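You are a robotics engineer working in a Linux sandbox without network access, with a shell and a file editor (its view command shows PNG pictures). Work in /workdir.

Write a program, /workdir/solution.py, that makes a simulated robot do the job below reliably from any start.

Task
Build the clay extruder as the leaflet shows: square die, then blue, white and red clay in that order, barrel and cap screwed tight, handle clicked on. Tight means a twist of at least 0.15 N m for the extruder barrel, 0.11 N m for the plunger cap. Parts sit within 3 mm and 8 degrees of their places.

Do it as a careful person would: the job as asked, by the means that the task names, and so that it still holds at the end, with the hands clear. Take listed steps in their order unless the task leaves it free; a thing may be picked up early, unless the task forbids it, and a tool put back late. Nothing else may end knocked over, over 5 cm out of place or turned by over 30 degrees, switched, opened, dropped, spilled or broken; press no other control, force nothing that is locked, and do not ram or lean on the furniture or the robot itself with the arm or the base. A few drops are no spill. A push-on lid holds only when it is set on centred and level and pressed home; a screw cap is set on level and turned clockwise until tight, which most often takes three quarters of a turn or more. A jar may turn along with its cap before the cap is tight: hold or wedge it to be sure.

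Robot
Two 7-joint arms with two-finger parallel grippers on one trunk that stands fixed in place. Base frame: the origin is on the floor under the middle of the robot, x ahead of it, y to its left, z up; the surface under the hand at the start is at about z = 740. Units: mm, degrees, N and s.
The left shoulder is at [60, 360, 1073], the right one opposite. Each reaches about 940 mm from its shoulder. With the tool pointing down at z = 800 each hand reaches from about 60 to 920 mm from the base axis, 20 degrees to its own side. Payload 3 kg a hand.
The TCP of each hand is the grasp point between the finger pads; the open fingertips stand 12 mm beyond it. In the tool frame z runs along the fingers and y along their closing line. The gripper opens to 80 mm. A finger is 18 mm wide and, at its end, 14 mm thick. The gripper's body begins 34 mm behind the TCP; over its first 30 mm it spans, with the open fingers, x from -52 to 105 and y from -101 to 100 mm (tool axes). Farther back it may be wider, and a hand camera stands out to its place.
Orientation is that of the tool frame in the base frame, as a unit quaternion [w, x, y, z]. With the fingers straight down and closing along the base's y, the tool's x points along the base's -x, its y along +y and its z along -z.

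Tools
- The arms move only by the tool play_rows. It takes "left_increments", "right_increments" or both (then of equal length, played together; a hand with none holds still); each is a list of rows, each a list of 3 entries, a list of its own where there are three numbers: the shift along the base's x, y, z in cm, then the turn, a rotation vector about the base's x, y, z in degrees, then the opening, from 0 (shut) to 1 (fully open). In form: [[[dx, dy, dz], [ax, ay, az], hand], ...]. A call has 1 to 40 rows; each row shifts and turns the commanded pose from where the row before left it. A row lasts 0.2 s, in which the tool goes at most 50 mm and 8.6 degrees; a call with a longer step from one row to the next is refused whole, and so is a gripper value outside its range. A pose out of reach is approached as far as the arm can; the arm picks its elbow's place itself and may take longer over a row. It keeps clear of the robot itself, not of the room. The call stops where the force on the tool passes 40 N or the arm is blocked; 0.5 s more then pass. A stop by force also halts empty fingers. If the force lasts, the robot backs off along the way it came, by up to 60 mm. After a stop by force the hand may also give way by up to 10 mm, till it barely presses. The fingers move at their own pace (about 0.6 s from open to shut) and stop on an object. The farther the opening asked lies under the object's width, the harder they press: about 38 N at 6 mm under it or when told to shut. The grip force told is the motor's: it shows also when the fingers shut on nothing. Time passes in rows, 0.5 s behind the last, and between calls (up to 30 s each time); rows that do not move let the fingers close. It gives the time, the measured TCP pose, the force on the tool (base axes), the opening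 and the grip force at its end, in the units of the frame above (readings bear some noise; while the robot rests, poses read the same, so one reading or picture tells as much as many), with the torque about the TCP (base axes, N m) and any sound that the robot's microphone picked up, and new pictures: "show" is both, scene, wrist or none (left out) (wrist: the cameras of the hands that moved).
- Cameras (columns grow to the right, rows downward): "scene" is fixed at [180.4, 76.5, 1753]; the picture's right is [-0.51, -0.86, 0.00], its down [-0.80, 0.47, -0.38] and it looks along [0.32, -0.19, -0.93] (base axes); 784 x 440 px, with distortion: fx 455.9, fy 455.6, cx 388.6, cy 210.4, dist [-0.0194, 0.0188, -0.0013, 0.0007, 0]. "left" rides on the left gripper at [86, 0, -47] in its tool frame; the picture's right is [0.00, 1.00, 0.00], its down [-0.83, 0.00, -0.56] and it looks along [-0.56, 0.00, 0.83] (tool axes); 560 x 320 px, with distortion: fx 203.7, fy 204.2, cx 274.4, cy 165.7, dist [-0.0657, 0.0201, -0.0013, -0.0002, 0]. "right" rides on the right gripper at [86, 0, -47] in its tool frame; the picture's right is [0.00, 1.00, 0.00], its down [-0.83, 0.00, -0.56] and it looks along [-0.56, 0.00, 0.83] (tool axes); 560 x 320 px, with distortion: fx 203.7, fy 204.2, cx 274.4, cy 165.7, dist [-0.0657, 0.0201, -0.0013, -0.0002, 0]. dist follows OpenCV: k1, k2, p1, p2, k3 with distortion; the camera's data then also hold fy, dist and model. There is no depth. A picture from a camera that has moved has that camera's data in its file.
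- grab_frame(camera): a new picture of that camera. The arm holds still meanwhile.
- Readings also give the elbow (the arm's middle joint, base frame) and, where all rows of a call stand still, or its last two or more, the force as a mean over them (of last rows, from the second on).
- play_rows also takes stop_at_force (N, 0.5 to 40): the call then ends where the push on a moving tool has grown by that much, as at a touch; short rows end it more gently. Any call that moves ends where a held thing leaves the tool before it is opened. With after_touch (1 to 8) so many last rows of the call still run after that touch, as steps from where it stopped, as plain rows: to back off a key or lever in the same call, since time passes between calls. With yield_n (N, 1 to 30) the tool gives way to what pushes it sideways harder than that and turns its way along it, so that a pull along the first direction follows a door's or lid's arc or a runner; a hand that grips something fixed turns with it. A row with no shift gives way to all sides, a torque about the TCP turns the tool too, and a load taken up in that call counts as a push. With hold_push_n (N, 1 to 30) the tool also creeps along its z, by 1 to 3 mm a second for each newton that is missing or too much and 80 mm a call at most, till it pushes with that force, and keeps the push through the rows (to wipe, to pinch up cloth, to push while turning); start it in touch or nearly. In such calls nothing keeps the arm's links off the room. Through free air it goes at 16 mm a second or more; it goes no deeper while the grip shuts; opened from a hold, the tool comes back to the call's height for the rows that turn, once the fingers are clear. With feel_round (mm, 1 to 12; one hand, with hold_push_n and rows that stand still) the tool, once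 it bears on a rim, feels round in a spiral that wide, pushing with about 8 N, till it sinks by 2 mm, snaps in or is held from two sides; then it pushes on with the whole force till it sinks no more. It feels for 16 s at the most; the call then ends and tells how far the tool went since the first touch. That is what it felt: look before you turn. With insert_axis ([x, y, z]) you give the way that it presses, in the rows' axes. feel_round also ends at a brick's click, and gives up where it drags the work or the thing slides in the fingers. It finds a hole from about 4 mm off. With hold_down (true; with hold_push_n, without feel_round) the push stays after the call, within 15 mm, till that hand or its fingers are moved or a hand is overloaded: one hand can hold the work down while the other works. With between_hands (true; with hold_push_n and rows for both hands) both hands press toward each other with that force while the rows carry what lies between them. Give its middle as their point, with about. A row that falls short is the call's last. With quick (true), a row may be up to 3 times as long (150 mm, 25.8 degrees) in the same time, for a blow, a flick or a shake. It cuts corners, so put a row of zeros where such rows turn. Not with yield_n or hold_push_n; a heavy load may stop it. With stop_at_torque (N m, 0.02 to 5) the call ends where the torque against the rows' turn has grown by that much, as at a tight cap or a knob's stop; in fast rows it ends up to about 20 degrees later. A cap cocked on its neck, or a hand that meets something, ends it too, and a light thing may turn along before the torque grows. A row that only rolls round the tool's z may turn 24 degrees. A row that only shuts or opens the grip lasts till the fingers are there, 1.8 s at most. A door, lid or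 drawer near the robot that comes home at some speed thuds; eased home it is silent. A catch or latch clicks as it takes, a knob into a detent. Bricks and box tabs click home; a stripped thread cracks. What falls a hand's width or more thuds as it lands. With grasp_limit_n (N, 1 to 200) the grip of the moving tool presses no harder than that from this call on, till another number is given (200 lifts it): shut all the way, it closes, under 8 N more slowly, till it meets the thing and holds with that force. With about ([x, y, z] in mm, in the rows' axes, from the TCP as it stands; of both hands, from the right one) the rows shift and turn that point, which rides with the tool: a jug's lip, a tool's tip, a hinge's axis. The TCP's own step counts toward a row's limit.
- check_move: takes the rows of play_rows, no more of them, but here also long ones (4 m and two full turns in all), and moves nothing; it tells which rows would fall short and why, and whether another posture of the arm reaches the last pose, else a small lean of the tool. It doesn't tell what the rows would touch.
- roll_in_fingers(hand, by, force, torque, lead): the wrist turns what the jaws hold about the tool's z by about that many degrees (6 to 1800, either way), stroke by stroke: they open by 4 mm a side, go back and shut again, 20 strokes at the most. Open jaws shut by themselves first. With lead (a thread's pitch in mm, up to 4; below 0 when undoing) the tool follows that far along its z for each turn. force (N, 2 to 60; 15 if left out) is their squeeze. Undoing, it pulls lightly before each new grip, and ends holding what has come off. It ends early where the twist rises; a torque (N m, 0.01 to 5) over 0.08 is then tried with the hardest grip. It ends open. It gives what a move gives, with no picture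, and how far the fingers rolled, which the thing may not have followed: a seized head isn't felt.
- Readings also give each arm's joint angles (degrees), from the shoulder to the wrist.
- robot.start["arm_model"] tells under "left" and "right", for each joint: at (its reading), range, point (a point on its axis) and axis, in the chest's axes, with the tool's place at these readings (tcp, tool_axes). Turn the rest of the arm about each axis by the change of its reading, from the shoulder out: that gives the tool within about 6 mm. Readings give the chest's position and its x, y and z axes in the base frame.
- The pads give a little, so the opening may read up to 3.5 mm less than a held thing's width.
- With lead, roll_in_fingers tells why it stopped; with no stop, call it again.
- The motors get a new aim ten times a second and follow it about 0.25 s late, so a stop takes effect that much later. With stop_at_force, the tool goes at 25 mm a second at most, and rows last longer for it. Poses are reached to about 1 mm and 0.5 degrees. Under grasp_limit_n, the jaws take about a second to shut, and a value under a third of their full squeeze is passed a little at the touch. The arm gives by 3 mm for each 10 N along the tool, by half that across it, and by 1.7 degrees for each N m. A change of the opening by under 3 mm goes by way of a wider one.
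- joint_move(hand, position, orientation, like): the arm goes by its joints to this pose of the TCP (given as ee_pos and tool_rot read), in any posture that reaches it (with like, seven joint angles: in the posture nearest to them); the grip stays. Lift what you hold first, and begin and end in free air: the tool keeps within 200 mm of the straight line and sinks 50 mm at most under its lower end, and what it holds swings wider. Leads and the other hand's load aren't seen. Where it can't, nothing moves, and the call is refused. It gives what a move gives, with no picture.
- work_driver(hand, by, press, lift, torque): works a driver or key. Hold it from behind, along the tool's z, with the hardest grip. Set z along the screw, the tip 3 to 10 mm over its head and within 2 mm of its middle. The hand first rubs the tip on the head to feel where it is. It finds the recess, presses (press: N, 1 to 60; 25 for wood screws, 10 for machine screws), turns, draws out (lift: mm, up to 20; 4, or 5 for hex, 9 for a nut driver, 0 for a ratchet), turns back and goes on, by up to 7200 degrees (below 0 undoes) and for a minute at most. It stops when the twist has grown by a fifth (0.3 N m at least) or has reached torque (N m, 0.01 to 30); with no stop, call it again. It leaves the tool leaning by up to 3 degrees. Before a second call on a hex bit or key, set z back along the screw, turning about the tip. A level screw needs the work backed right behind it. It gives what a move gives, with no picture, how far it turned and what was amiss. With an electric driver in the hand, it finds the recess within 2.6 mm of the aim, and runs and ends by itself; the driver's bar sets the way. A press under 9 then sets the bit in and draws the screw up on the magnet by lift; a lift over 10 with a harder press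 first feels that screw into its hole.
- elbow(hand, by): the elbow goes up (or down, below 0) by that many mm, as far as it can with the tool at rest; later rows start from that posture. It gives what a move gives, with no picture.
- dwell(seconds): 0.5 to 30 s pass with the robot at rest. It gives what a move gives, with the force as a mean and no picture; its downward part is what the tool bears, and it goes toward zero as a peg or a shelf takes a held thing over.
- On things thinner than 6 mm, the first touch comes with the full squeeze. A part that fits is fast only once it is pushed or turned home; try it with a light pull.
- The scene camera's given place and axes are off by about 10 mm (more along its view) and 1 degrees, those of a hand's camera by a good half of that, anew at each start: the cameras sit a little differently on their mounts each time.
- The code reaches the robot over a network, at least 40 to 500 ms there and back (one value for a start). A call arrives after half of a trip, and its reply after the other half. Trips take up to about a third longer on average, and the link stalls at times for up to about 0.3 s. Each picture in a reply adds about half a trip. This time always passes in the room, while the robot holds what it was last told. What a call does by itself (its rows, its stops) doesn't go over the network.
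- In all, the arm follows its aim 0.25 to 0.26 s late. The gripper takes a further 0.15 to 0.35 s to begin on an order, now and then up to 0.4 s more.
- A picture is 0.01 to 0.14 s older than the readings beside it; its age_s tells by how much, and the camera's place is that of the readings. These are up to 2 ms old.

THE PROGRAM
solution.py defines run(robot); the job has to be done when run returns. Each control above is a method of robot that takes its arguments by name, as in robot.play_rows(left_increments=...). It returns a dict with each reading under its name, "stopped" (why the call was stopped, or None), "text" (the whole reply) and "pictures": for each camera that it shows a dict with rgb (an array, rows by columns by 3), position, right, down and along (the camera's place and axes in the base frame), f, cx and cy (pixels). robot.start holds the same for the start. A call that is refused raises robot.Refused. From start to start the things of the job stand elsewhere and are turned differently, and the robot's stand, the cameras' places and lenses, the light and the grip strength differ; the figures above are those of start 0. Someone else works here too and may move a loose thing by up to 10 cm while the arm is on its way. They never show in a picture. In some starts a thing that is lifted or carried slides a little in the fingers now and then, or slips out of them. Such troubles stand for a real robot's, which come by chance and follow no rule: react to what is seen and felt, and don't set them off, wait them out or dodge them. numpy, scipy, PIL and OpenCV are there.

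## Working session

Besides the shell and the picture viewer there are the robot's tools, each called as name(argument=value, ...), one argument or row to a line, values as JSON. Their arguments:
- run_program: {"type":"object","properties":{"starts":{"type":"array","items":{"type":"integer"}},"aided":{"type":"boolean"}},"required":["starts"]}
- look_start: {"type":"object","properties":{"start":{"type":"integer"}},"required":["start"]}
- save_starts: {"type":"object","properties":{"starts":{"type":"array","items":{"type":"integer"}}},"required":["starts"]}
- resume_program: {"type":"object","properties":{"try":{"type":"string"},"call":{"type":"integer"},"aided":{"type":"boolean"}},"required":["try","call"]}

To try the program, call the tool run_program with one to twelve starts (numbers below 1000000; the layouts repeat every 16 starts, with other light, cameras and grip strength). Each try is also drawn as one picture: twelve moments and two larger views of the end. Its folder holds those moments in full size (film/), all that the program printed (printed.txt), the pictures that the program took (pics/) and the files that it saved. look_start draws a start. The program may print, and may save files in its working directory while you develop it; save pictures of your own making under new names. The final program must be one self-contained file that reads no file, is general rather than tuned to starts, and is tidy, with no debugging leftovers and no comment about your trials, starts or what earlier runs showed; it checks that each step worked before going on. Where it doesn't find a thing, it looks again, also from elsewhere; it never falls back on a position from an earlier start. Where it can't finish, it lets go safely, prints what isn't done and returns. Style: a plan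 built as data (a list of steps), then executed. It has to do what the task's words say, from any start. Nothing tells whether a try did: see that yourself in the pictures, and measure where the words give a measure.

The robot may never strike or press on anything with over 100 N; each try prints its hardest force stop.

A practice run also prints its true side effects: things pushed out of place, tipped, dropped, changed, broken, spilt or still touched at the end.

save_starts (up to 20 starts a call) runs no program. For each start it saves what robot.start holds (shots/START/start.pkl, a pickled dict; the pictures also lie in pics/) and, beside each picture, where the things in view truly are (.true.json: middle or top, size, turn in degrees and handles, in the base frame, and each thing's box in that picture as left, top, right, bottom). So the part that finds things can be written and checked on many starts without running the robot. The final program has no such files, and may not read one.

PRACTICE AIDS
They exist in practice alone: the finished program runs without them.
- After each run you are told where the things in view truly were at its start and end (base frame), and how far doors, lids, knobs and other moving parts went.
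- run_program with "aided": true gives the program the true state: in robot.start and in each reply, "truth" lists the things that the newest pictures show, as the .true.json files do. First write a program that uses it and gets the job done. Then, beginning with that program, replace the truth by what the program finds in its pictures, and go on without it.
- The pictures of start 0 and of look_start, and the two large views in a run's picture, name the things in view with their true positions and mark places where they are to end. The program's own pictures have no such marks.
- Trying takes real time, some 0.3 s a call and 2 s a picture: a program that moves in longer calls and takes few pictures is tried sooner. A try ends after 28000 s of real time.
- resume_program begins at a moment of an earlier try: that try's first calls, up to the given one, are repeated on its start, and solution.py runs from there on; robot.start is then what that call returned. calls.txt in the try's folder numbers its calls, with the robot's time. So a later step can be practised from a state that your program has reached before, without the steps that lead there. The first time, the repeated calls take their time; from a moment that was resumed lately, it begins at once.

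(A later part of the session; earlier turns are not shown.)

```bash
cd /workdir; cat src/e_motion.py src/g_handle.py
```

```text
# ---------------------------------------------------------------------------- moving

FULL_OPENING = 80.0
MAX_LEAN = 55
HAND_POINTS = np.vstack([
    lattice((-19, 19), (-101, 101), (-35, -35), 17), lattice((-27, 27), (-101, 101), (-62, -90), 17),
    lattice((-53, -28), (-20, 20), (-85, -45), 14),                                    # plug
    lattice((74, 92), (-22, 22), (-84, -45), 15), lattice((106, 106), (-22, 22), (-84, -62), 15),    # camera
    lattice((45, 60), (-10, 10), (-80, -58), 15),                                      # its stalk
    lattice((-80, -25), (-75, 75), (-150, -105), 17), circle(48, -100, 18), circle(50, -150, 18),
    circle(55, -200, 18)])
UPRIGHT = np.array([0, 15, 0, 110, 0, 55, 0.0])
BALL = np.vstack([circle(np.sin(a), -np.cos(a), max(1, int(20 * np.sin(a)))) for a in np.radians([0, 20, 40, 60, 85])])


def finger_points(opening):
    points = np.vstack([lattice((-9, 9), (0, 14), (12, 12), 3.5), lattice((-9, 9), (0, 15), (-6, 3), 5),
                        lattice((-10, 10), (5, 23), (-15, -15), 5), lattice((-11, 11), (8, 30), (-25, -25), 5)])
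    points[:, 1] += opening / 2
    return np.vstack([points, points * (1, -1, 1)])


def carried(tools, points):
    return points @ tools[:, :3, :3].transpose(0, 2, 1) + tools[:, None, :3, 3]


def leans(tools):
    return np.degrees(np.arccos(np.clip(-tools[..., 2, 2], -1, 1)))


class Relief:
    """The heights of all that stands on the table, grown by a narrow, a middling and a wide margin."""
    chart = Chart(*TABLE_CHART, 2)

    def __init__(self, ground, backdrop, wall, things):
        self.wall = wall
        self.heights = np.full(backdrop.shape, ground, np.float32)
        for pieces, place in things:
            for piece in pieces:
                corners, layer = apply(place, piece.corners), np.zeros_like(self.heights)
                cv2.fillConvexPoly(layer, cv2.convexHull(self.chart.cells(corners)), float(corners[:, 2].max()))
                np.maximum(self.heights, layer, out=self.heights)
        self.own = self.heights
        everything = np.maximum(self.heights, backdrop)
        self.heights = np.where(backdrop > ground + UNKNOWN_HEIGHT + 1, everything, self.heights)
        self.for_fingers = np.dstack([self.grown(self.heights, margin) + 1.5 for margin in (2, 6, 12)])
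        self.for_body = np.dstack([self.grown(everything, margin) + margin / 3.5 for margin in (12, 20, 32)])

    def grown(self, heights, margin):
        size = 2 * int(margin / self.chart.pitch) + 1
        return cv2.dilate(heights, cv2.getStructuringElement(cv2.MORPH_ELLIPSE, (size, size)))

    def room(self, fingers, body, headroom=0.0):
        """For each set of points, how many of the three margins it keeps."""
        def above(layers, points):
            return (points[..., 2:] > self.chart.read(layers, points) + headroom).all(1)
        off_the_wall = body[..., 1].min(1)[:, None] > self.wall + np.array([12, 20, 32])
        return (above(self.for_fingers, fingers) & above(self.for_body, body) & off_the_wall).sum(1)


class Linkage:
    """An arm's kinematics, for many postures at once."""

    def __init__(self, start, side):
        model = start['arm_model'][side]
        chest = np.eye(4)
        chest[:3] = np.c_[np.transpose(start['chest axes']), start['chest position']]
        self.at, self.range = np.array(model['at']), np.array(model['range'])
        self.points, self.axes = apply(chest, model['point']), np.array(model['axis']) @ chest[:3, :3].T
        self.axes /= norm(self.axes, axis=1, keepdims=True)
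        self.tool = np.eye(4)
        self.tool[:3] = np.c_[chest[:3, :3] @ np.transpose(model['tool_axes']), apply(chest, model['tcp'])]
        self.screws = np.zeros((7, 4, 4))
        for screw, point, axis in zip(self.screws, self.points, self.axes):
            screw[:3] = np.c_[np.cross(np.eye(3), axis), np.cross(point, axis)]
        self.inward = -np.sign(self.points[0, 1] * self.axes[5, 1])
        self.to_elbow = np.sign((self.points[3] - self.points[5]) @ self.axes[4])

    def frames(self, joints):
        """The tool's poses, and the joints' points and axes."""
        moved, points, axes = np.tile(np.eye(4), (len(joints), 1, 1)), [], []
        for angle, screw, point, axis in zip(np.radians(joints - self.at).T, self.screws, self.points, self.axes):
            points.append(moved[:, :3, :3] @ point + moved[:, :3, 3])
            axes.append(moved[:, :3, :3] @ axis)
            angle = angle[:, None, None]
            moved = moved @ (np.eye(4) + np.sin(angle) * screw + (1 - np.cos(angle)) * screw @ screw)
        return moved @ self.tool, np.stack(points, 1), np.stack(axes, 1)

    def solve(self, tools, start=UPRIGHT):
        """Joint angles for the poses, with the third one kept: at 0 the elbow is upright. NaN out of reach."""
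        joints, used = np.tile(np.array(start, float), (len(tools), 1)), [0, 1, 3, 4, 5]
        for _ in range(16):
            now, points, axes = self.frames(joints)
            miss = np.c_[(tools - now)[:, :3, 3] / 300, (tools - now)[:, :3, 2]]
            rates = np.concatenate([np.cross(axes, now[:, None, :3, 3] - points) / 300,
                                    np.cross(axes, now[:, None, :3, 2])], 2)[:, used]
            step = np.linalg.solve(rates @ rates.transpose(0, 2, 1) + 1e-3 * np.eye(5), rates @ miss[..., None])[..., 0]
            joints[:, used] += np.degrees(step) / np.maximum(1, abs(step).max(1, keepdims=True) / 0.4)
        now, _, axes = self.frames(joints)
        roll = np.arctan2((np.cross(now[:, :3, 0], tools[:, :3, 0]) * axes[:, 6]).sum(1),
                          (now[:, :3, 0] * tools[:, :3, 0]).sum(1))
        middle = self.range[6].mean()
        joints[:, 6] = middle + wrapped(joints[:, 6] + np.degrees(roll) - middle)
        joints[norm(miss, axis=1) > 0.005] = np.nan
        return joints

    def room(self, joints, relief, opening, headroom=0.0, load=None):
        """For each posture, how many of the relief's margins the arm and its load keep."""
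        tools, points, axes = self.frames(joints)
        wrist, inner, forearm = points[:, 5], self.inward * axes[:, 5], self.to_elbow * axes[:, 4]
        balls = [(wrist, 52), (wrist + 80 * inner, 50), (wrist + 80 * inner + 80 * forearm, 45),
                 (wrist + 40 * inner + 160 * forearm, 55), (wrist + 240 * forearm, 60), (points[:, 3], 130)]
        body = [carried(tools, HAND_POINTS)] + [centre[:, None] + radius * BALL for centre, radius in balls]
        if load is not None:
            body.append(carried(tools, load))
        return relief.room(carried(tools, finger_points(opening)), np.concatenate(body, 1), headroom)

    def cramp(self, joints):
        """How near each posture is to the arm's own limits: infinite beyond them."""
        lean = leans(self.frames(joints)[0])
        # Left of each limit: the joints' ends, the stretched elbow, the arm across the chest,
        # a sideways lean on a straight wrist, and the lean itself.
        spare = np.c_[np.minimum(joints - self.range[:, 0], self.range[:, 1] - joints) - 7, joints[:, 3] - 38,
                      2 * (51 - joints[:, 0]), np.maximum(abs(joints[:, 5]) - 12, 20 - abs(joints[:, 4])),
                      100 - abs(joints[:, 4]), MAX_LEAN - lean]
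        return np.where(spare.min(1) > 0, (lean / 20) ** 1.5 + 2 * ramp(spare[:, :-2], 20, 0).sum(1), np.inf)

    def strain(self, joints, relief, opening, headroom=0.0):
        """How awkward each posture is: infinite where it is out of reach or something is in the way."""
        cost = self.cramp(joints)
        fit = cost < np.inf
        cost[fit] += np.array([np.inf, 5, 1.5, 0])[self.room(joints[fit], relief, opening, headroom)]
        return cost

    def postures(self, tools, relief, opening, headroom=0.0):
        """For each pose the least awkward posture, with the elbow upright or to a side, and its strain."""
        best, least = np.tile(UPRIGHT, (len(tools), 1)), np.full(len(tools), np.inf)
        open_ones = leans(tools) < MAX_LEAN
        hands = [carried(tools[open_ones], points) for points in (finger_points(opening), HAND_POINTS)]
        open_ones[open_ones.copy()] = relief.room(*hands, headroom) > 0
        for third in (0, -22, 22):
            chosen = np.flatnonzero(open_ones & (least > 3))
            joints = self.solve(tools[chosen], UPRIGHT + third * np.eye(7)[2])
            cost = self.strain(joints, relief, opening, headroom) + abs(third) / 12
            better = cost < least[chosen]
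            best[chosen[better]], least[chosen[better]] = joints[better], cost[better]
        return best, least


class Arm:
    """One arm with its hand and camera. readings is shared between the arms."""

    def __init__(self, robot, side, readings):
        self.robot, self.side, self.readings = robot, side, readings
        self.linkage = Linkage(robot.start, side)
        self.opening = FULL_OPENING
        self.part = self.held = None       # what it holds, and that part's pose in the tool's frame
        self.last_sound = None
        self.fix = np.zeros(9)
        self.mount = inv(self.tool) @ View(robot.start['pictures'][side], self.tool, FULL_OPENING, self.fix).given

    def read(self, name):
        return np.array(self.readings[f'{self.side}_{name}'], float)

    @property
    def tool(self):
        w, x, y, z = self.read('tool_rot')
        return pose(self.read('ee_pos'), Rotation.from_quat([x, y, z, w]).as_rotvec(degrees=True))

    @property
    def width(self):
        return float(self.read('grip_width'))

    def picture(self):
        return View(self.robot.grab_frame(camera=self.side)['pictures'][self.side], self.tool, self.width, self.fix)

    def strain(self, tools, relief, opening, headroom=0.0):
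        return self.linkage.postures(np.array(tools), relief, opening, headroom)[1]

    def route(self, goal, opening, *reliefs):
        """A way to the goal that is free in all the reliefs; the goal need be so in the first alone.

        Gives how far to rise, the postures to swing through, and how far to sink from the last of them.
        """
        tool, joints = self.tool, self.read('joint angles')
        heights = np.arange(min(tool[2, 3], goal[2, 3]), max(tool[2, 3], goal[2, 3], 1090) + 30, 15)
        rises, sinks = np.maximum(heights - tool[2, 3], 0), np.maximum(heights - goal[2, 3], 0)
        starts = self.linkage.solve(np.array([raised(tool, rise) for rise in rises]), joints)
        starts[:, 6] = joints[6] + wrapped(starts[:, 6] - joints[6])
        posture = self.linkage.postures(goal[None], reliefs[0], opening)[0][0]
        ends = self.linkage.solve(np.array([raised(goal, sink) for sink in sinks]), posture)
        load = apply(self.held, self.part.corners[::6]) if self.part else None
        starts_cramped = np.isinf(self.linkage.cramp(joints[None])[0])
        for arch, k in product((0, 10, 25), range(len(heights))):
            corners = [starts[k], (starts[k] + ends[k]) / 2 - arch * np.eye(7)[1], ends[k]]
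            if np.isnan(corners).any():
                continue
            way = np.vstack([np.linspace(a, b, int(abs((b - a) * (3, 3, 2, 3, 1, 1, 0.6)).max() / 2.5) + 2)
                             for a, b in zip(corners, corners[1:])])
            cramped = np.isinf(self.linkage.cramp(way))
            if starts_cramped:
                cramped &= ~np.logical_and.accumulate(cramped)
            barred = cramped | np.any([self.linkage.room(way, relief, max(opening, self.width), 10, load) == 0
                                       for relief in reliefs], 0)
            leaving = np.arange(len(way)) < (len(way) / 4 if rises[k] > 100 else 0)
            if not barred[~(leaving & np.logical_and.accumulate(barred))].any():
                return rises[k], corners[1:] if arch else corners[2:], sinks[k]
        return None

    def call(self, control, **arguments):
        reply = getattr(self.robot, control)(**arguments)
        self.readings.update(reply)
        self.last_sound = reply.get('heard') or self.last_sound
        if self.part and self.width < 4:
            name, self.part = self.part.name, None
            raise Failed(f'the {name} slipped out of the fingers')
        return reply

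    def play(self, tools, **options):
        rows = [[((b - a)[:3, 3] / 10).tolist(), turn_between(a, b).tolist(), self.opening / FULL_OPENING]
                for a, b in zip([self.tool, *tools], tools)]
        return self.call('play_rows', **{f'{self.side}_increments': rows}, **options)

    def glide(self, goal, step=10.0, **options):
        """Goes straight to a pose nearby."""
        start = self.tool
        shift, turn = (goal - start)[:3, 3], turn_between(start, goal)
        count = int(max(1, min(40, np.ceil(norm(shift) / step)), np.ceil(norm(turn) / 6)))
        return self.play([nudged(start, shift * k / count, turn * k / count) for k in range(1, count + 1)], **options)

    def swing(self, joints, tool=None, halvings=3):
        """Goes to a posture by the joints. With a load, a swing that is refused is tried in halves."""
        tool = self.linkage.frames(joints[None])[0][0] if tool is None else tool
        x, y, z, w = Rotation.from_matrix(tool[:3, :3]).as_quat()
        try:
            self.unhindered(self.call('joint_move', hand=self.side, position=tool[:3, 3].tolist(),
                                      orientation=[w, x, y, z], like=joints.tolist()))
        except self.robot.Refused:
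            if not (self.part and halvings):
                raise
            self.swing((self.read('joint angles') + joints) / 2, None, halvings - 1)
            self.swing(joints, tool, halvings - 1)

    def unhindered(self, reply):
        if reply['stopped']:
            raise Failed(f"the {self.side} arm was stopped: {reply['stopped']}")

    def follow(self, goal, opening, rise, postures, sink):
        if rise > 2:
            self.unhindered(self.glide(raised(self.tool, rise), 25))
        if opening != self.opening:
            self.set_opening(opening)
        for joints in postures[:-1]:
            self.swing(joints)
        self.swing(postures[-1], raised(goal, sink))
        if sink > 2:
            self.unhindered(self.glide(goal, 20))
        if norm((goal - self.tool)[:3, 3]) > 8 or norm(turn_between(self.tool, goal)) > 4:
            raise Failed(f'the {self.side} arm fell short')

    def settle(self, goal, tolerance, point=(0, 0, 0)):
        """Trims the pose till that point of the tool is right: the joints stick by about a millimetre."""
        for _ in range(8):
            tool = self.tool
            miss, turn = apply(goal, point) - apply(tool, point), turn_between(tool, goal)
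            if norm(miss[:2]) < tolerance and abs(miss[2]) < 2 * tolerance and norm(turn) < 1:
                return
            self.glide(nudged(tool, 0.8 * miss, 0.7 * turn, point))

    def lower(self, goal, point=(0, 0, 0), touch=4):
        """Takes that point of the tool down in short, corrected steps. Tells whether it met something."""
        idle = self.read('force')[2]
        for _ in range(25):
            tool = self.tool
            miss = apply(goal, point) - apply(tool, point)
            if miss[2] > -0.6:
                break
            step = nudged(tool, (*0.8 * miss[:2], max(miss[2], -2.5)), 0.5 * turn_between(tool, goal), point)
            if self.glide(step, stop_at_force=touch)['stopped'] or self.read('force')[2] > idle + touch:
                return True
        return False

    def set_opening(self, opening, squeeze=200):
        self.opening = min(opening, FULL_OPENING)
        self.play([self.tool] * 3, grasp_limit_n=squeeze)

    def shut_on(self, part, width):
        """Shuts the fingers, and tells whether they stop at that width of the part."""
        self.set_opening(0, part.squeeze)
        return abs(self.width + 1 - width) < 3

    def let_go(self, room=17):
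        self.part = None
        self.set_opening(self.width + room)


# ---------------------------------------------------------------------------- handling parts

AWKWARD = 6  # the cost of a transfer with little room


@dataclass
class Transfer:
    """One way to take a part and to bring it to a goal without a change of grip."""
    cost: float
    arm: Arm
    grip: Grip
    opening: float
    grasp: np.ndarray      # the tool's pose on the part
    held: np.ndarray       # the part's pose in the tool's frame
    goal: np.ndarray


def transfers(work, part, place, goal, at_start, at_goal):
    """The ways to bring a part from a pose to a goal, given the reliefs at both.

    The easiest come first; a grasp like one that has been tried counts as harder.
    """
    if not part.period:
        place = pose(place[:3, 3], swing(Z, place[:3, 2])) @ spin(bearing(place[:, 2]))
    ends = [place, place @ pose(2 * part.middle, 180 * X)][:1 + part.two_ended]
    turns = np.arange(0, 360, part.period or YAW_STEP) if tilt(goal) < 45 else [0, 180][:len(ends)]
    goals = np.array([nudged(goal, turn=turn * Z, pivot=part.middle) for turn in turns])
    found = []
    for grip in part.grips:
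        pitches = np.arange(-grip.max_pitch, grip.max_pitch + 1, 7.5)
        options = [(raised(end @ grip.tool(roll, pitch), lift), end, lift) for end, roll, pitch, lift
                   in product(ends, grip.rolls, pitches, (0, 3, 5) if tilt(place) > 45 else (0,))]
        options = [option for option in options if leans(option[0]) < MAX_LEAN and abs(option[0][2, 1]) < 0.4]
        if not options:
            continue
        grasps, lifts = np.array([option[0] for option in options]), np.array([option[2] for option in options])
        helds = inv(grasps) @ np.array([option[1] for option in options])
        releases = goals[None] @ inv(helds)[:, None]
        _, first, same = np.unique(releases.reshape(-1, 16).round(2) + 0.0, True, True, axis=0)
        releases = releases.reshape(-1, 4, 4)[first]
        twist = np.degrees(np.arccos(np.clip((grasps @ helds)[:, :3, 0] @ goals[:, :3, 0].T, -1, 1)))
        repeats = sum(norm((grasps - tried) * (60, 60, 60, 1), axis=(1, 2)) < 30 for tried in work.tried)
        extra = grip.cost + lifts / 3 + 6 * abs(grasps[:, 2, 1]) + 3 * repeats
        for arm in work.arms:
            openings = np.minimum(grip.width + np.array([24, 14]), FULL_OPENING)
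            taking = np.array([arm.strain(grasps, at_start, opening) for opening in openings]) + [[0], [1]]
            giving = np.full(len(releases), np.inf)
            needed = np.unique(same.reshape(twist.shape)[taking.min(0) < np.inf])
            giving[needed] = np.maximum(*[arm.strain(raised(releases[needed], lift), at_goal, openings[1])
                                          for lift in (12, 45)])
            costs = giving[same].reshape(twist.shape) + twist / 400
            totals = costs.min(1) + taking.min(0) + extra
            found += [Transfer(totals[k], arm, grip, openings[taking[:, k].argmin()], grasps[k], helds[k],
                               goals[costs[k].argmin()]) for k in np.flatnonzero(totals < np.inf)]
    return sorted(found, key=lambda transfer: transfer.cost)


def hover(work, part, ways):
    """Goes over the part by the first of the transfers that can be started, and gives that transfer."""
    relief, top = work.relief(), apply(work.places[part], part.corners)[:, 2].max()
    best = [way for arm in work.arms for way in [way for way in ways if way.arm is arm][:6]]
    for way in sorted(best, key=lambda way: way.cost):
        work.tried.append(way.grasp)
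        with suppress(NoWay):
            work.go(way.arm, [raised(way.grasp, top + 28 - way.grasp[2, 3])], relief, way.opening)
            return way
    raise NoWay(f'no free way to the {part.name}')


def reach_down(arm, part, grasp):
    """Lowers the open fingers round a part."""
    arm.glide(raised(grasp, 5), 5, stop_at_force=6)
    if arm.tool[2, 3] > grasp[2, 3] + 8 or arm.lower(grasp) and arm.tool[2, 3] > grasp[2, 3] + 3:
        raise Failed(f'the fingers met something on the way to the {part.name}')


def pick_up(work, part, ways):
    """Takes the part by one of the transfers, and gives that transfer."""
    way = hover(work, part, ways)
    arm, blockers = way.arm, work.blockers(part)
    debug('way', part.name, arm.side, round(way.cost, 1), 'pitch', round(180 - tilt(way.held)), 'open', way.opening, 'to', way.goal[:3, 3].round())
    views = [arm.picture()]
    seen = fit_part(part, views, work.places[part], (0.5, 0.5, 0.01, 0.01, 0.01, 1), (2, 1.5), blockers)
    score = agreement(part, views, seen, blockers, shaded=True)
    debug('hover', part.name, (seen - work.places[part])[:3, 3].round(1), round(score, 2))
    if score < 0.3 or norm((seen - work.places[part])[:3, 3]) > 3:
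        raise Failed(f'the {part.name} is no longer where it was')
    reach_down(arm, part, way.grasp)
    offset = inv(arm.tool) @ way.grasp
    if not arm.shut_on(part, way.grip.width):
        raise Failed(f'the fingers missed the {part.name}')
    arm.part, arm.held = part, pose(offset[:3, 3] * (1, 0, 1), turn_between(pose(), offset) * Y) @ way.held
    work.last_seen[part] = work.places.pop(part)[:3, 3]
    start = arm.tool
    arm.glide(raised(start, 30), 5, stop_at_force=15)
    if arm.tool[2, 3] < start[2, 3] + 20:
        arm.let_go()
        raise Failed(f'the {part.name} is caught on something')
    return way


def carry(work, arm, goals):
    """Brings the held part over one of the goals, and sees how it sits in the fingers by then."""
    part = arm.part
    try:
        work.go(arm, [raised(goal, lift) @ inv(arm.held) for goal in goals for lift in (25, 45)], work.relief())
    finally:
        work.last_seen[part] = arm.tool[:3, 3]
    arm.held = measure_held(part, arm.picture(), arm.held)
    debug('held', part.name, apply(arm.tool @ arm.held, part.middle).round(1), round(bearing((arm.tool @ arm.held)[:, 0])))


def feed(arm, mouth, depth, entry):
    """Lowers the held part through an opening till it is that deep or rests, which it mustn't short of the entry."""
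    foot = arm.held[:3, 3]

    def reached():
        return mouth[2, 3] - apply(arm.tool, foot)[2]

    arm.glide(raised(mouth, 5) @ inv(arm.held), 4, stop_at_force=6)
    arm.settle(raised(mouth, 4) @ inv(arm.held), 0.5, foot)
    met = arm.lower(raised(mouth, -depth) @ inv(arm.held), foot)
    debug('feed', arm.part.name, met, round(reached(), 1), 'of', round(depth, 1), (arm.tool @ arm.held - mouth)[:2, 3].round(1))
    if met and (touched := reached()) < entry:
        arm.play([arm.tool] * 3, hold_push_n=6, feel_round=4, insert_axis=[0, 0, -1])
        debug('felt', round(reached(), 1), (arm.tool @ arm.held - mouth)[:2, 3].round(1))
        if reached() < min(entry - 0.7, touched + 2.5):
            raise Failed(f'the {arm.part.name} does not go in')


def put_down(work, arm):
    """Lowers the held part till it rests, and lets go of it."""
    part = arm.part
    lowest = apply(arm.tool @ arm.held, part.corners)[:, 2].min()
    arm.glide(raised(arm.tool, work.table + 5 - lowest), 4, stop_at_force=4)
    arm.lower(raised(arm.tool, -12))
    work.note(part, arm.tool @ arm.held)
    arm.let_go()


def free_spots(work):
    """Upright poses on the bare wood with room all round, the handiest first."""
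    chart, cup = Relief.chart, work.stand[:3, 3]
    free = work.bare & (work.relief().heights <= work.table)
    room = cv2.distanceTransform(free.astype(np.uint8), cv2.DIST_L2, 5) * chart.pitch
    points = cup + level((-220, 40), (-300, 240), 0, 20)
    points = points[(norm(points - cup, axis=1) > 170) & (points[:, 1] > work.wall + 130)]
    points = points[chart.read(room, points) > 35]
    spots = []
    for point in sorted(points, key=lambda point: norm(point[:2] - (600, -200)) - 3 * min(chart.read(room, point), 70)):
        if len(spots) < 5 and all(norm(point - other) > 70 for other in spots):
            spots.append(point)
    return [pose((*point[:2], work.table)) for point in spots]


def easiest(ways):
    return ways[0].cost if ways else np.inf


def ways_aside(work, part, goal, later, direct=np.inf):
    """Transfers to a free spot from which the part is brought to the goal, in the relief by then, more easily."""
    place, relief, options = work.places[part], work.relief(part), []
    lying = [spin(yaw) @ part.stances[-1][0] for yaw in YAWS[::3] if tilt(place) > 45]
    for spot in free_spots(work):
        for attitude in [pose()] + lying:
            if (onward := easiest(transfers(work, part, spot @ attitude, goal, later, later))) < direct - 2:
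                ways = transfers(work, part, place, spot @ attitude, relief, relief)
                if easiest(ways) < direct + 1:
                    options.append((easiest(ways), onward, ways))
                    if onward < AWKWARD:
                        break
        if any(onward < 2 * AWKWARD for _, onward, _ in options):
            break
    return min(options, key=lambda option: option[0] + option[1])[2] if options else []


def move_aside(work, part, ways):
    way = pick_up(work, part, ways)
    carry(work, way.arm, [way.goal])
    put_down(work, way.arm)


def move_neighbour(work, part, goal, later):
    """Moves the nearest other loose part aside, if the hand could meet it on its way to this one."""
    gaps = {other: norm((place - work.places[part])[:2, 3])
            for other, place in work.places.items() if other is not part}
    for other in sorted(gaps, key=lambda other: gaps[other] - other.length):
        if gaps[other] < 70 + other.length and work.locate(other) and (ways := ways_aside(work, other, goal, later)):
            return move_aside(work, other, ways)
    raise Failed(f'the {part.name} lies where it cannot be gripped')


def make_handy(work, part, goal, relief, limit):
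    """Finds the part and gives its transfers to the goal, in the relief that the function gives.

    Where all cost more than the limit, it first moves the part aside, or else what hems it in.
    """
    for tolerated in (limit, 3 * AWKWARD, np.inf, np.inf):
        work.check_neighbours(part, work.locate(part))
        later = relief()
        ways = transfers(work, part, work.places[part], goal, later, later)
        if easiest(ways) >= tolerated and (aside := ways_aside(work, part, goal, later, easiest(ways))):
            move_aside(work, part, aside)
        elif ways:
            return ways
        else:
            move_neighbour(work, part, goal, later)
    raise Failed(f'the {part.name} cannot be brought to its place')


def fetch(work, part, goal):
    """Finds the part and brings it over the goal. Gives the arm and the goal as turned for it."""
    way = pick_up(work, part, make_handy(work, part, goal, partial(work.relief, part), 2 * AWKWARD))
    carry(work, way.arm, [way.goal])
    return way.arm, way.goal


def free_hand(work, arm):
    """Puts what the hand holds down, on a free spot if it can, or opens it if it is shut on something that stands."""
    if arm.part:
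        now = arm.tool @ arm.held
        spots = np.array([nudged(now, (spot - now)[:3, 3], yaw * Z) for spot in free_spots(work) for yaw in YAWS[::3]])
        if len(spots):
            strain = arm.strain(raised(spots, 12) @ inv(arm.held), work.relief(), arm.width + 17)
            with suppress(NoWay):
                carry(work, arm, spots[np.argsort(strain)[:8]])
        put_down(work, arm)
    elif arm.opening == 0:
        arm.let_go()
```

```bash
cd /workdir; cat src/f_cell.py src/a_geometry.py; cat dev/wd.py dev/ed.py dev/wrap.py dev/lg.sh dev/res.py
```

```text
# ---------------------------------------------------------------------------- the workplace

TALL_PARTS = [BARREL, CAP]
LEEWAY = 100  # how far someone may have moved a loose part


class Workplace:
    """What is known of the table, and the ways to look at it and to move over it."""

    def __init__(self, robot):
        readings = dict(robot.start)
        self.robot, self.arms = robot, [Arm(robot, side, readings) for side in ('right', 'left')]
        self.table, self.wall = TABLE_GUESS, -525.0
        self.backdrop = np.full(Relief.chart.size[::-1], SWEEP_HEIGHT - 35, np.float32)
        self.stand = self.bare = None
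        self.fixtures = {}     # name or mounted part -> (pieces, pose): what is not to be picked up
        self.places = {}       # loose part -> its pose
        self.last_seen = {}    # loose part whose pose isn't known -> a point near which it was
        self.tried = []        # the tool's poses in all grasps so far
        self.sways = cycle((0, 1, -1))

    def things(self, *without):
        things = {**self.fixtures, **{part: (part.pieces, place) for part, place in self.places.items()}}
        return [thing for key, thing in things.items() if key not in without]

    def relief(self, *without, more=()):
        return Relief(self.table, self.backdrop, self.wall, self.things(*without) + list(more))

    def wary_relief(self):
        """Allows for the tall loose parts having been moved since they were seen."""
        corners = [apply(self.places[part], part.corners) for part in TALL_PARTS if part in self.places]
        return self.relief(more=[([cylinder(LEEWAY + 15, 0, points[:, 2].max())], pose((*points.mean(0)[:2], 0)))
                                 for points in corners])

    def cautious_relief(self):
        """Allows for the tallest of the parts to stand anywhere."""
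        return self.relief(more=[([block((-2e3, 2e3), (-2e3, 2e3), (0, 120))], pose(self.table * Z))])

    def map_table(self, views):
        """Maps the bare wood and the wall, and bounds the heights of leaflets and things unknown."""
        chart = Relief.chart
        wood, seen = chart.layer(views, [view.likeness('wood') for view in views], self.table)
        self.bare, self.wall = (wood > 0.6) & (seen > 0.1), spot_wall(views, self.stand)
        known = self.relief().grown(self.relief().own, 24) > self.table
        self.backdrop = np.where((wood > 0.3) | known, self.table, self.table + UNKNOWN_HEIGHT).astype(np.float32)
        grid = np.stack(np.meshgrid(*[np.arange(n) for n in chart.size]), -1) * chart.pitch + chart.low
        for leaflet in spot_leaflets(views, self.table):
            back, side = np.moveaxis((grid - leaflet[:2, 3]) @ leaflet[:2, :2], -1, 0)
            sheet = np.where((abs(side) < 220) & (back < 200), self.table + np.minimum(1.8 * (back + 6), 275), 0)
            np.maximum(self.backdrop, sheet, out=self.backdrop)

    def go(self, arm, goals, relief, opening=None):
        """Goes to the first of the poses to which there is a free way, the other arm being out of it."""
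        for other in self.arms:
            if other is not arm:
                self.park(other)
        self.travel(arm, goals, relief, arm.opening if opening is None else opening)

    def travel(self, arm, goals, relief, opening):
        wary = self.wary_relief()
        for goal in goals:
            if route := arm.route(goal, opening, relief, wary) or arm.route(goal, opening, relief):
                with suppress(self.robot.Refused):
                    return arm.follow(goal, opening, *route)
        raise NoWay(f'no free way for the {arm.side} arm')

    def park(self, arm):
        shoulder = arm.linkage.points[0, 1]
        home = pose((420, 1.07 * shoulder, 1090)) @ facing(-90 * np.sign(shoulder))
        if norm((arm.tool - home)[:3, 3]) > 10:
            self.travel(arm, [home], self.relief(), arm.opening)

    def look(self, arm, target, yaw=0, pitch=0, distance=150, relief=None, unlike=None, overhead=False):
        """A picture of the target, from the free viewpoint that is nearest to the one wished for.

        With unlike, an earlier view, the new one is from another direction; overhead, from straight above.
        """
        relief = relief or self.wary_relief()
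        options = np.array(list(product(np.arange(-180, 180, 20), (-34, -17, 0, 15, 30, 45), (1, 1.2, 1.5, 2, 2.6))))
        tools = np.array([facing(yaw + a, b) for a, b, _ in options])
        cameras = tools @ arm.mount @ pose(arm.fix[:3])
        sights = np.tile(Z, (len(tools), 1)) if overhead else -cameras[:, :3, 2]
        tools[:, :3, 3] = target + sights * distance * options[:, 2:] - cameras[:, :3, 3]
        cost = (arm.strain(tools, relief, FULL_OPENING, 15) / 2 + abs(options[:, 0]) / 40
                + abs(options[:, 1] - pitch) / 12 + 5 * (options[:, 2] - 1))
        lines = target + sights[:, None] * np.arange(25, distance, 5)[:, None]
        cost += 8 * (lines[..., 2] < relief.chart.read(relief.for_fingers[..., 1], lines)).any(1)
        cost[overhead & (options[:, 1] > -10)] = np.inf
        if unlike:
            cost += 6 * ramp(np.degrees(np.arccos(np.clip(sights @ unit(unlike.eye - target), -1, 1))), 40, 15)
        self.go(arm, [tools[k] for k in np.argsort(cost)[:25] if cost[k] < np.inf], relief, FULL_OPENING)
        return arm.picture()

    def look_twice(self, part, place, pitch):
        """Close pictures of the part at that pose, from two sides."""
        middle, distance = apply(place, part.middle), 135 + part.length / 2
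        arm, relief = self.nearest_arm(middle), self.wary_relief()
        first = self.look(arm, middle, 50, pitch, distance, relief)
        return [first, self.look(arm, middle, -50, pitch, distance, relief, unlike=first)]

    def survey(self):
        """Pictures of the whole table from high over it, from other places than the time before."""
        (right, left), sway = self.arms, next(self.sways)
        line, relief, views = [(440, -20), (600, -15), (740, 0)], self.relief(), []
        for arm, y, spots in ((right, -340, line), (right, -110, line[::-1]), (left, 140, line[::-1])):
            for x, pitch in spots:
                tools = [pose((x, y + 40 * k, SWEEP_HEIGHT)) @ facing(-25 * k, pitch) for k in (sway, 0)]
                self.go(arm, tools, relief, FULL_OPENING)
                views.append(arm.picture())
        return views

    def measure_stand(self, views):
        """Finds the stand and, from close pictures of it, where each hand's camera truly sits. Gives those pictures."""
        for arm in self.arms:
            arm.fix[:] = 0
        self.stand, score = spot_stand(views, self.table)
        if score < 0.7:
            raise Failed('the stand is not in sight')
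        self.map_table(views)
        relief, cup, close = self.cautious_relief(), apply(self.stand, 50 * Z), []
        for arm in self.arms[::-1]:
            shoulder = arm.linkage.points[0]
            middle = bearing(cup - shoulder) - 45 * np.sign(shoulder[1])
            for yaw, pitch, distance in ((120, 0, 190), (60, -34, 210), (0, 15, 220), (-60, -17, 190), (-120, 0, 190)):
                close.append(self.look(arm, cup, middle + yaw, pitch, distance, relief))
        self.stand, fits = fit_stand(views + close, self.stand, [arm.fix for arm in self.arms])
        if any(np.mean([fits.get(view, 0) for view in close if view.fix is arm.fix]) < 0.75 for arm in self.arms):
            raise Failed('the stand does not show clearly')
        self.fixtures['stand'] = [PLATE] + STAND_BODY, self.stand
        return close

    def spot(self, part, views, around=None, reach=0):
        """Where the views show the part, the likeliest first: anywhere, or within reach of a point."""
        chart = Chart(*TABLE_CHART, 2) if around is None else Chart(around[:2] - reach, around[:2] + reach, 2)
        found = []
        for guess in spot_part(part, views, chart, self.table, 2 if 0 < reach < 100 else 6):
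            middle = apply(guess, part.middle)
            if middle[1] > self.wall and Relief.chart.read(self.backdrop, middle) < self.table + 100:
                found.append(measure_part(part, views, guess, self.table, self.blockers(part)))
        return sorted(found, key=lambda option: -option[1])

    def blockers(self, part):
        """The tall things that may hide a part."""
        return [thing for thing in self.things(part) if thing[0] is not BOARD and thing[0] is not TILE]

    def note(self, part, place):
        """Records a loose part's pose, and from the parts on its pegs the board's."""
        self.fixtures.pop(part, None)
        self.places[part] = place
        if all(pegged in self.places and abs(self.places[pegged][2, 3] - self.table - peg[2]) < 3
               for pegged, peg in BOARD_PEGS.items()):
            span = self.places[BARREL][:3, 3] - self.places[DIE][:3, 3]
            usual = BOARD_PEGS[BARREL] - BOARD_PEGS[DIE]
            if abs(norm(span) - norm(usual)) < 5:
                board = pose(self.places[BARREL][:3, 3], (bearing(span) - bearing(usual)) * Z)
                self.fixtures['board'] = BOARD, board @ pose(-BOARD_PEGS[BARREL])

    def take_stock(self):
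        """Finds the stand and every part."""
        views = self.survey()
        views += self.measure_stand(views)
        self.map_table(views)
        for tile in spot_tile(views, self.table):
            self.fixtures['tile'] = TILE, tile
        for part in PARTS:
            for place, score in self.spot(part, views)[:1]:
                if score > GLIMPSED:
                    self.note(part, place)
        self.map_table(views)
        for part in PARTS:
            if part not in self.places:
                self.locate(part)

    def nearest_arm(self, point):
        return min(self.arms, key=lambda arm: norm(point - arm.linkage.points[0]) + 60 * (arm.side == 'left'))

    def examine(self, part, guess):
        """Measures the part in two close pictures, and two more if in doubt. Gives them, or none if it isn't there."""
        views = []
        for pitch in (-17, 15):
            self.places[part] = guess
            try:
                views += self.look_twice(part, guess, pitch)
            finally:
                del self.places[part]
            found = [measure_part(part, views, guess, self.table, self.blockers(part))]
            if found[0][1] < CLEAR:
                found += self.spot(part, views, apply(guess, part.middle), 50)
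            place, score = max(found, key=lambda option: option[1])
            debug('examine', part.name, apply(place, part.middle).round(1), round(tilt(place)), round(bearing(place[:, 0])), round(score, 2))
            if score < GLIMPSED or score > CLEAR and norm((place - guess)[:3, 3]) < 25:
                break
            guess = place
        if score < SEEN:
            return []
        self.note(part, place)
        return views

    def guesses(self, part):
        """Where the part may be: as last seen, then as seen from round that place, then anywhere."""
        if part in self.places:
            self.last_seen[part] = self.places[part][:3, 3]
            yield self.places[part]
        if part in self.last_seen:
            point, relief = np.r_[self.last_seen[part][:2], self.table], self.cautious_relief()
            views = [self.look(self.nearest_arm(point), point, yaw, -17, 290, relief) for yaw in (80, 0, -80)]
            yield from [place for place, score in self.spot(part, views, point, 220)[:2] if score > GLIMPSED]
        yield from [place for place, score in self.spot(part, self.survey())[:4] if score > GLIMPSED / 2]

    def locate(self, part):
        """Finds the part and measures it. Gives the close pictures of it."""
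        for guess in self.guesses(part):
            with suppress(NoWay):
                if views := self.examine(part, guess):
                    return views
        raise Failed(f'the {part.name} is nowhere to be seen')

    def check_neighbours(self, part, views):
        """Finds anew the tall parts near this one that the views don't show where they were."""
        for other in TALL_PARTS:
            place = self.places.get(other)
            if other is not part and place is not None and norm((place - self.places[part])[:2, 3]) < LEEWAY + 130:
                showing, blockers = nearest_views(views, apply(place, other.middle)), self.blockers(other)
                place = fit_part(other, showing, place, (1, 1, 0.2, 0.2, 0.2, 1), (2, 1.5), blockers)
                debug('neighbour', other.name, len(showing), round(agreement(other, showing, place, blockers), 2))
                if agreement(other, showing, place, blockers) < SEEN:
                    self.locate(other)


"""Builds the clay extruder: square die, barrel, blue, white and red clay, cap, handle.

Lengths are in mm, angles in degrees. A pose is a 4 x 4 matrix; a part's own frame has its
origin in the middle of its foot and z along its axis.
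"""
from collections.abc import Callable
from contextlib import suppress
from dataclasses import dataclass
from functools import partial
from itertools import cycle, product

import cv2
import numpy as np
from numpy.linalg import inv, norm
from scipy.optimize import least_squares
from scipy.spatial import ConvexHull, cKDTree
from scipy.spatial.transform import Rotation

# ---------------------------------------------------------------------------- geometry

X, Y, Z = np.eye(3)
DOWN = np.diag([-1.0, 1.0, -1.0, 1.0])


class Failed(Exception):
    """A step did not work and may be tried again."""


class NoWay(Failed):
    """No free way leads to a pose."""


def pose(shift=(0, 0, 0), turn=(0, 0, 0)):
    result = np.eye(4)
    result[:3, :3] = cv2.Rodrigues(np.radians(np.asarray(turn, float)))[0]
    result[:3, 3] = shift
    return result


def spin(angle):
    return pose(turn=angle * Z)


def raised(place, height):
    return pose(height * Z) @ place


def facing(yaw, pitch=0):
    """The tool pointing down, its camera on the side of -x at yaw 0, and pitched camera down."""
    return spin(yaw) @ pose(turn=-pitch * Y) @ DOWN


def apply(place, points):
    return np.asarray(points, float) @ place[:3, :3].T + place[:3, 3]


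def nudged(place, shift=(0, 0, 0), turn=(0, 0, 0), pivot=(0, 0, 0)):
    """The pose turned about one of its own points and shifted, both in the outer axes."""
    middle = apply(place, pivot)
    return pose(middle + shift, turn) @ pose(-middle) @ place


def turn_between(start, end):
    return Rotation.from_matrix(end[:3, :3] @ start[:3, :3].T).as_rotvec(degrees=True)


def swing(start, end):
    """The shortest turn that takes one unit vector to another."""
    axis = np.cross(start, end)
    return axis / max(norm(axis), 1e-9) * np.degrees(np.arctan2(norm(axis), start @ end))


def tilt(place):
    return np.degrees(np.arccos(np.clip(place[2, 2], -1, 1)))


def unit(vector):
    return vector / norm(vector)


def bearing(vector):
    return np.degrees(np.arctan2(vector[1], vector[0]))


def wrapped(angle, period=360):
    return (angle + period / 2) % period - period / 2


def ramp(value, zero, one):
    return np.clip((value - zero) / (one - zero), 0, 1)


def circle(radius, height, count=48):
    angles = np.arange(count) * 2 * np.pi / count
    return np.c_[radius * np.cos(angles), radius * np.sin(angles), np.full(count, float(height))]


def lattice(xs, ys, zs, pitch=1e9):
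    """Points on a box's faces, at most a pitch apart."""
    axes = [np.linspace(a, b, int(np.ceil(abs(b - a) / pitch)) + 1) for a, b in (xs, ys, zs)]
    points = np.array(list(product(*axes)))
    return points[((points == points.min(0)) | (points == points.max(0))).any(1)]


class Piece:
    """A convex piece of a thing. A flat one is a mere mark: it has edges and hides nothing."""

    def __init__(self, corners, colour=None):
        self.corners, self.colour = corners, colour
        self.flat = np.linalg.matrix_rank(corners - corners[0], 1e-6) < 3
        if not self.flat:
            self.planes = np.unique(ConvexHull(corners).equations.round(6), axis=0)

    def holds(self, points):
        return (points @ self.planes[:, :3].T + self.planes[:, 3] <= 0).all(-1)

    def cuts(self, eye, points, margin=0.0, until=1.0):
        """Which of the lines of sight from the eye to the points pass through the piece."""
        rate = (points - eye) @ self.planes[:, :3].T
        reached = (margin - self.planes[:, :3] @ eye - self.planes[:, 3]) / np.where(rate == 0, 1e-9, rate)
        enters = np.where(rate < 0, reached, 0).max(1)
        return enters < np.minimum(np.where(rate >= 0, reached, np.inf).min(1), until)


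def cylinder(radius, foot, top, colour=None, bevel=0.0, place=np.eye(4)):
    rings = [(radius - bevel, foot), (radius, foot + bevel), (radius, top - bevel), (radius - bevel, top)]
    return Piece(apply(place, np.vstack([circle(*ring) for ring in sorted(set(rings))])), colour)


def block(xs, ys, zs, colour=None):
    return Piece(lattice(xs, ys, zs), colour)


def disc(radius, height, colour=None):
    return Piece(circle(radius, height), colour)


def finger(opening, sign):
    """The pad and the shank of one finger, in the tool's frame."""
    def across(near, far):
        return sign * (opening / 2 + near), sign * (opening / 2 + far)
    shank = np.vstack([lattice((-9, 9), across(3, 16), (-6, -6)), lattice((-11, 11), across(8, 30), (-45, -25))])
    return [block((-9, 9), across(0, 14), (-6, 12)), Piece(shank)]


from cal import *
def world(r):
    L,V,st=calibrated(r);W=V[:19]
    w=Workplace(FakeRobot(L));w.stand=st;f='/tmp/w_%s.pkl'%r
    w.fixtures['stand']=[PLATE]+STAND_BODY,st
    if not os.path.exists(f):
        w.survey=lambda:list(W);w.measure_stand=lambda v:[];w.locate=lambda p:print('not found',p.name);w.take_stock()
        pickle.dump((w.bare,w.wall,w.backdrop,w.fixtures['tile'][1],[w.places.get(p) for p in PARTS]),open(f,'wb'))
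    w.bare,w.wall,w.backdrop,tile,pl=pickle.load(open(f,'rb'));w.fixtures['tile']=TILE,tile
    for p,q in zip(PARTS,pl):
        if q is not None: w.note(p,q)
    return w
def d(ws): return '%s c%.1f p%.0f w%d n%d'%(ws[0].arm.side[0],ws[0].cost,180-tilt(ws[0].held),ws[0].grip.width,len(ws)) if ws else 'NONE'
def show(R,f='/tmp/m.png'):
    im=np.clip((np.maximum(R.heights,R.for_body[...,0]*0)-740)*1.5,0,255).astype('u1');b=np.clip((R.for_body[...,0]-740)*1.5,0,255).astype('u1')
    cv2.imwrite(f,np.hstack([im,b]))
def sub(path, old, new):
    path='/workdir/src/'+path
    s=open(path).read()
    assert s.count(old)==1,(path,old,s.count(old))
    open(path,'w').write(s.replace(old,new))

# ---- dev wrapper
import pickle as _pk, traceback as _tb, time as _time
_LOG=[]; _OUT=open('out.txt','w')
def note(*a):
    print(*a,file=_OUT); _OUT.flush()
def debug(*a):
    note('##',*a)
    if a[0]=='STEP': _P.tag=a[1]
class _Proxy:
    def __init__(s,r): s._r=r; s.start=r.start; s.Refused=r.Refused; s.n=0; s.last=dict(r.start); s.truth={}; s.tag=''; _LOG.append(('start',{},r.start,''))
    def __getattr__(s,name):
        def f(**k):
            s.n+=1
            try: rep=getattr(s._r,name)(**k)
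            except s._r.Refused as e:
                _LOG.append((name,k,('refused',str(e)),s.tag)); note(f'[{s.n}]',name,'REFUSED',e); raise
            _LOG.append((name,k,rep,s.tag))
            o={a:b for a,b in k.items() if 'increm' not in a and a not in('hand','position','orientation','like')}
            side=k.get('hand') or k.get('camera') or ('left' if 'left_increments' in k else 'right')
            if name=='grab_frame':
                note(f'[{s.n}] PIC',side,[(t['name'][:8],t['centre'],t['yaw'],t['tilt']) for t in rep.get('truth') or [] if any(w in t['name'] for w in('square','slug','barrel','cap','handle')) and s.truth.get(t['name']+str(t['centre']))!=(t['yaw'],t['tilt'])])
                for t in rep.get('truth') or []: s.truth[t['name']+str(t['centre'])]=(t['yaw'],t['tilt'])
            elif name=='check_move':
                if any('fall' in a for a in rep): note(f'[{s.n}] check',rep['text'][:260].replace('\n',' '))
            else:
                ex={a:b for a,b in rep.items() if not a.startswith(('left','right','chest','text','truth','pictures','stops so far')) and a!='t' and b is not None}
                note(f'[{s.n}] {rep["t"]:.0f}s',name[:4],side[0],len(k.get(side+'_increments',[])),o or '',rep[side+'_ee_pos'],'F',rep[side+'_force'],'Tz',rep[side+'_ft_torque'][2],'w',rep[side+'_grip_width'],'E',int(rep[side+'_elbow'][1]),ex or '')
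            return rep
        return f
_run=run
def run(robot):
    global _P
    _P=_Proxy(robot); t=_time.time(); c=_time.process_time()
    try: globals().get('experiment',_run)(_P)
    except BaseException:
        note(_tb.format_exc()); print(_tb.format_exc()[-600:])
    finally:
        _pk.dump(_LOG,open('calls.pkl','wb')); print('calls',_P.n,'real',round(_time.time()-t),'cpu',round(_time.process_time()-c))
#!/bin/sh
# lg.sh run [pattern]: debug lines, with truth of the picture before 'in hand' lines
awk '/PIC/{p=$0} /^## (in hand|on stand)/{if(p~/\(/)print "   " substr(p,1,150); p=""} /^## /{print NR": "substr($0,4,170)} /REFUSED|Traceback/{print}' /workdir/runs/$1/out.txt | grep -E "${2:-.}"
# res.py run...: short verdict from the last truth seen is not available unaided; prints troubles and key numbers
import sys,re
for r in sys.argv[1:]:
    t=open(f'/workdir/runs/{r}/out.txt').read().split('\n');o=[]
    for l in t:
        if l.startswith('## '):
            w=l[3:].split()
            if w[0]=='TROUBLE': o.append('\n  !'+l[11:110]+'\n  ')
            elif w[0]=='way': o.append(f'{w[1]}:{re.search(r"(right|left) ([0-9.]+) pitch ([0-9]+)",l).expand(r"\1 c\2 p\3").replace("right","R").replace("left","L")}')
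            elif w[0]=='felt': o.append('felt')
            elif w[0]=='STUCK': o.append('STUCK')
            elif w[0]=='bore': o.append(l[8:].replace('  ',' '))
            elif w[0]=='hole': o.append('hole'+w[1])
            elif w[0]=='on': o.append('z'+l.split(']')[0].split()[-1]+'/'+w[-1])
            elif w[0]=='roll': o.append('r'+w[-2])
            elif w[0]=='tighten': o.append('T'+(re.search(r'row (\d+)',l) or [0,'-'])[1])
            elif w[0]=='pull': o.append('pull'+w[1])
            elif w[0]=='in':
                n=[float(x) for x in l.split('[')[1].split(']')[0].split()]
                if n[0]>3 or abs(n[1])>3 or float(w[-2])<.55: o.append(f'(slid {n[0]} {n[1]} {w[-2]})')
        elif 'Traceback' in l: o.append('CRASH')
    print(r,'refused',sum('REFUSED' in l for l in t),'\n  ',' '.join(o))
```

```bash
cd /workdir; ls runs | tail -30; cat runs/037_start131/printed.txt; cat runs/037_start142/printed.txt; cat dev/cal.py; cat dev/x4.py; ls runs/037_start131
```

```text
032_start101
032_start103
032_start105
032_start107
032_start110
032_start111
032_start98
033_start101
033_start103
034_start101
034_start103
035_start101
036_start112
036_start113
036_start115
036_start118
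036_start120
036_start122
036_start124
036_start125
037_start130
037_start131
037_start133
037_start135
037_start137
037_start138
037_start142
037_start143
038_start142
039_start142
clear the way: the blue clay is no longer where it was
clear the way: the blue clay lies where it cannot be gripped
clear the way: the blue clay lies where it cannot be gripped
clear the way: the blue clay lies where it cannot be gripped
clear the way: the blue clay lies where it cannot be gripped
clear the way: the blue clay lies where it cannot be gripped
drop in the blue clay: the blue clay lies where it cannot be gripped
drop in the blue clay: the blue clay lies where it cannot be gripped
drop in the blue clay: the blue clay lies where it cannot be gripped
drop in the blue clay: the blue clay lies where it cannot be gripped
drop in the blue clay: the blue clay lies where it cannot be gripped
drop in the blue clay: the blue clay lies where it cannot be gripped
Not done: drop in the blue clay; drop in the white clay; drop in the red clay; screw the cap on; tighten the cap and the barrel; click the handle on
screw the barrel in: the barrel slipped out of the fingers
drop in the red clay: the red clay is no longer where it was
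tighten the cap and the barrel: the cap does not get tight
tighten the cap and the barrel: the cap does not get tight
tighten the cap and the barrel: the cap does not get tight
tighten the cap and the barrel: the cap does not get tight
tighten the cap and the barrel: the cap does not get tight
tighten the cap and the barrel: the cap does not get tight
Not done: tighten the cap and the barrel; click the handle on
from off import *
import os
def calibrated(run):
    f=f'/tmp/cal_{run}.pkl'
    if not os.path.exists(f):
        L,V,fx=views_of(run);S=V[:9];C=V[9:19];fixes=[fx['right'],fx['left']]
        st,score=spot_stand(S,740.);st,fit=fit_stand(S+C,st,fixes);pickle.dump((st,fx),open(f,'wb'))
    st,fx=pickle.load(open(f,'rb'));L,V,fx=views_of(run,fx);return L,V,st
NAMES={'square die':DIE,'extruder barrel':BARREL,'plunger cap':CAP,'tee handle':HANDLE,'clay slug':WHITE}
def in_hand(run):
    L,V,st=calibrated(run);out=[]
    for v in V:
        if v.width<30 or 66<v.width<72:
            t=[t for t in v.truth if t['name'] in NAMES and norm(np.array(t['centre'])[:2]-v.tool[:2,3])<45 and abs(t['centre'][2]-v.tool[2,3])<50]
            if t:
                t=min(t,key=lambda t:norm(t['centre']-v.tool[:3,3]));p=NAMES[t['name']]
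                if t['tilt'] in(0,1,179,180): out.append((v,p,pose(t['centre'],t['yaw']*Z)@pose(-p.middle)))
    return out

def experiment(robot):
    side='right'
    class A(Arm):
        def __init__(s):
            s.robot,s.side,s.readings=robot,side,dict(robot.start);s.opening=0;s.part=None;s.last_sound=None
    arm=A();home=arm.tool
    def yaws():
        r=robot.grab_frame(camera='scene');return [(t['name'][:4],t['yaw']) for t in r['truth'] if t['name'] in('plunger cap','extruder barrel')]
    print('start',side,arm.width,arm.read('gripper_force'),home[:3,3].round(1),yaws())
    for tq in (.42,.36,.32,.28,.28,.24,.24,.2):
        arm.glide(home);arm.set_opening(0);start=arm.tool
        pivot=apply(inv(start),np.r_[710,-30,start[2,3]])
        r=arm.play([nudged(start,turn=-k*45/24*Z,pivot=pivot) for k in range(1,25)],stop_at_torque=tq)
        t=turn_between(start,arm.tool)[2];arm.let_go()
        print(tq,(r['stopped'] or 'no stop')[:18],'hand turned',round(t,1),r.get('heard'),r[side+'_ft_torque'],r[side+'_gripper_force'],yaws())
calls.txt
film
film.png
pics
printed.txt
solution.py
```

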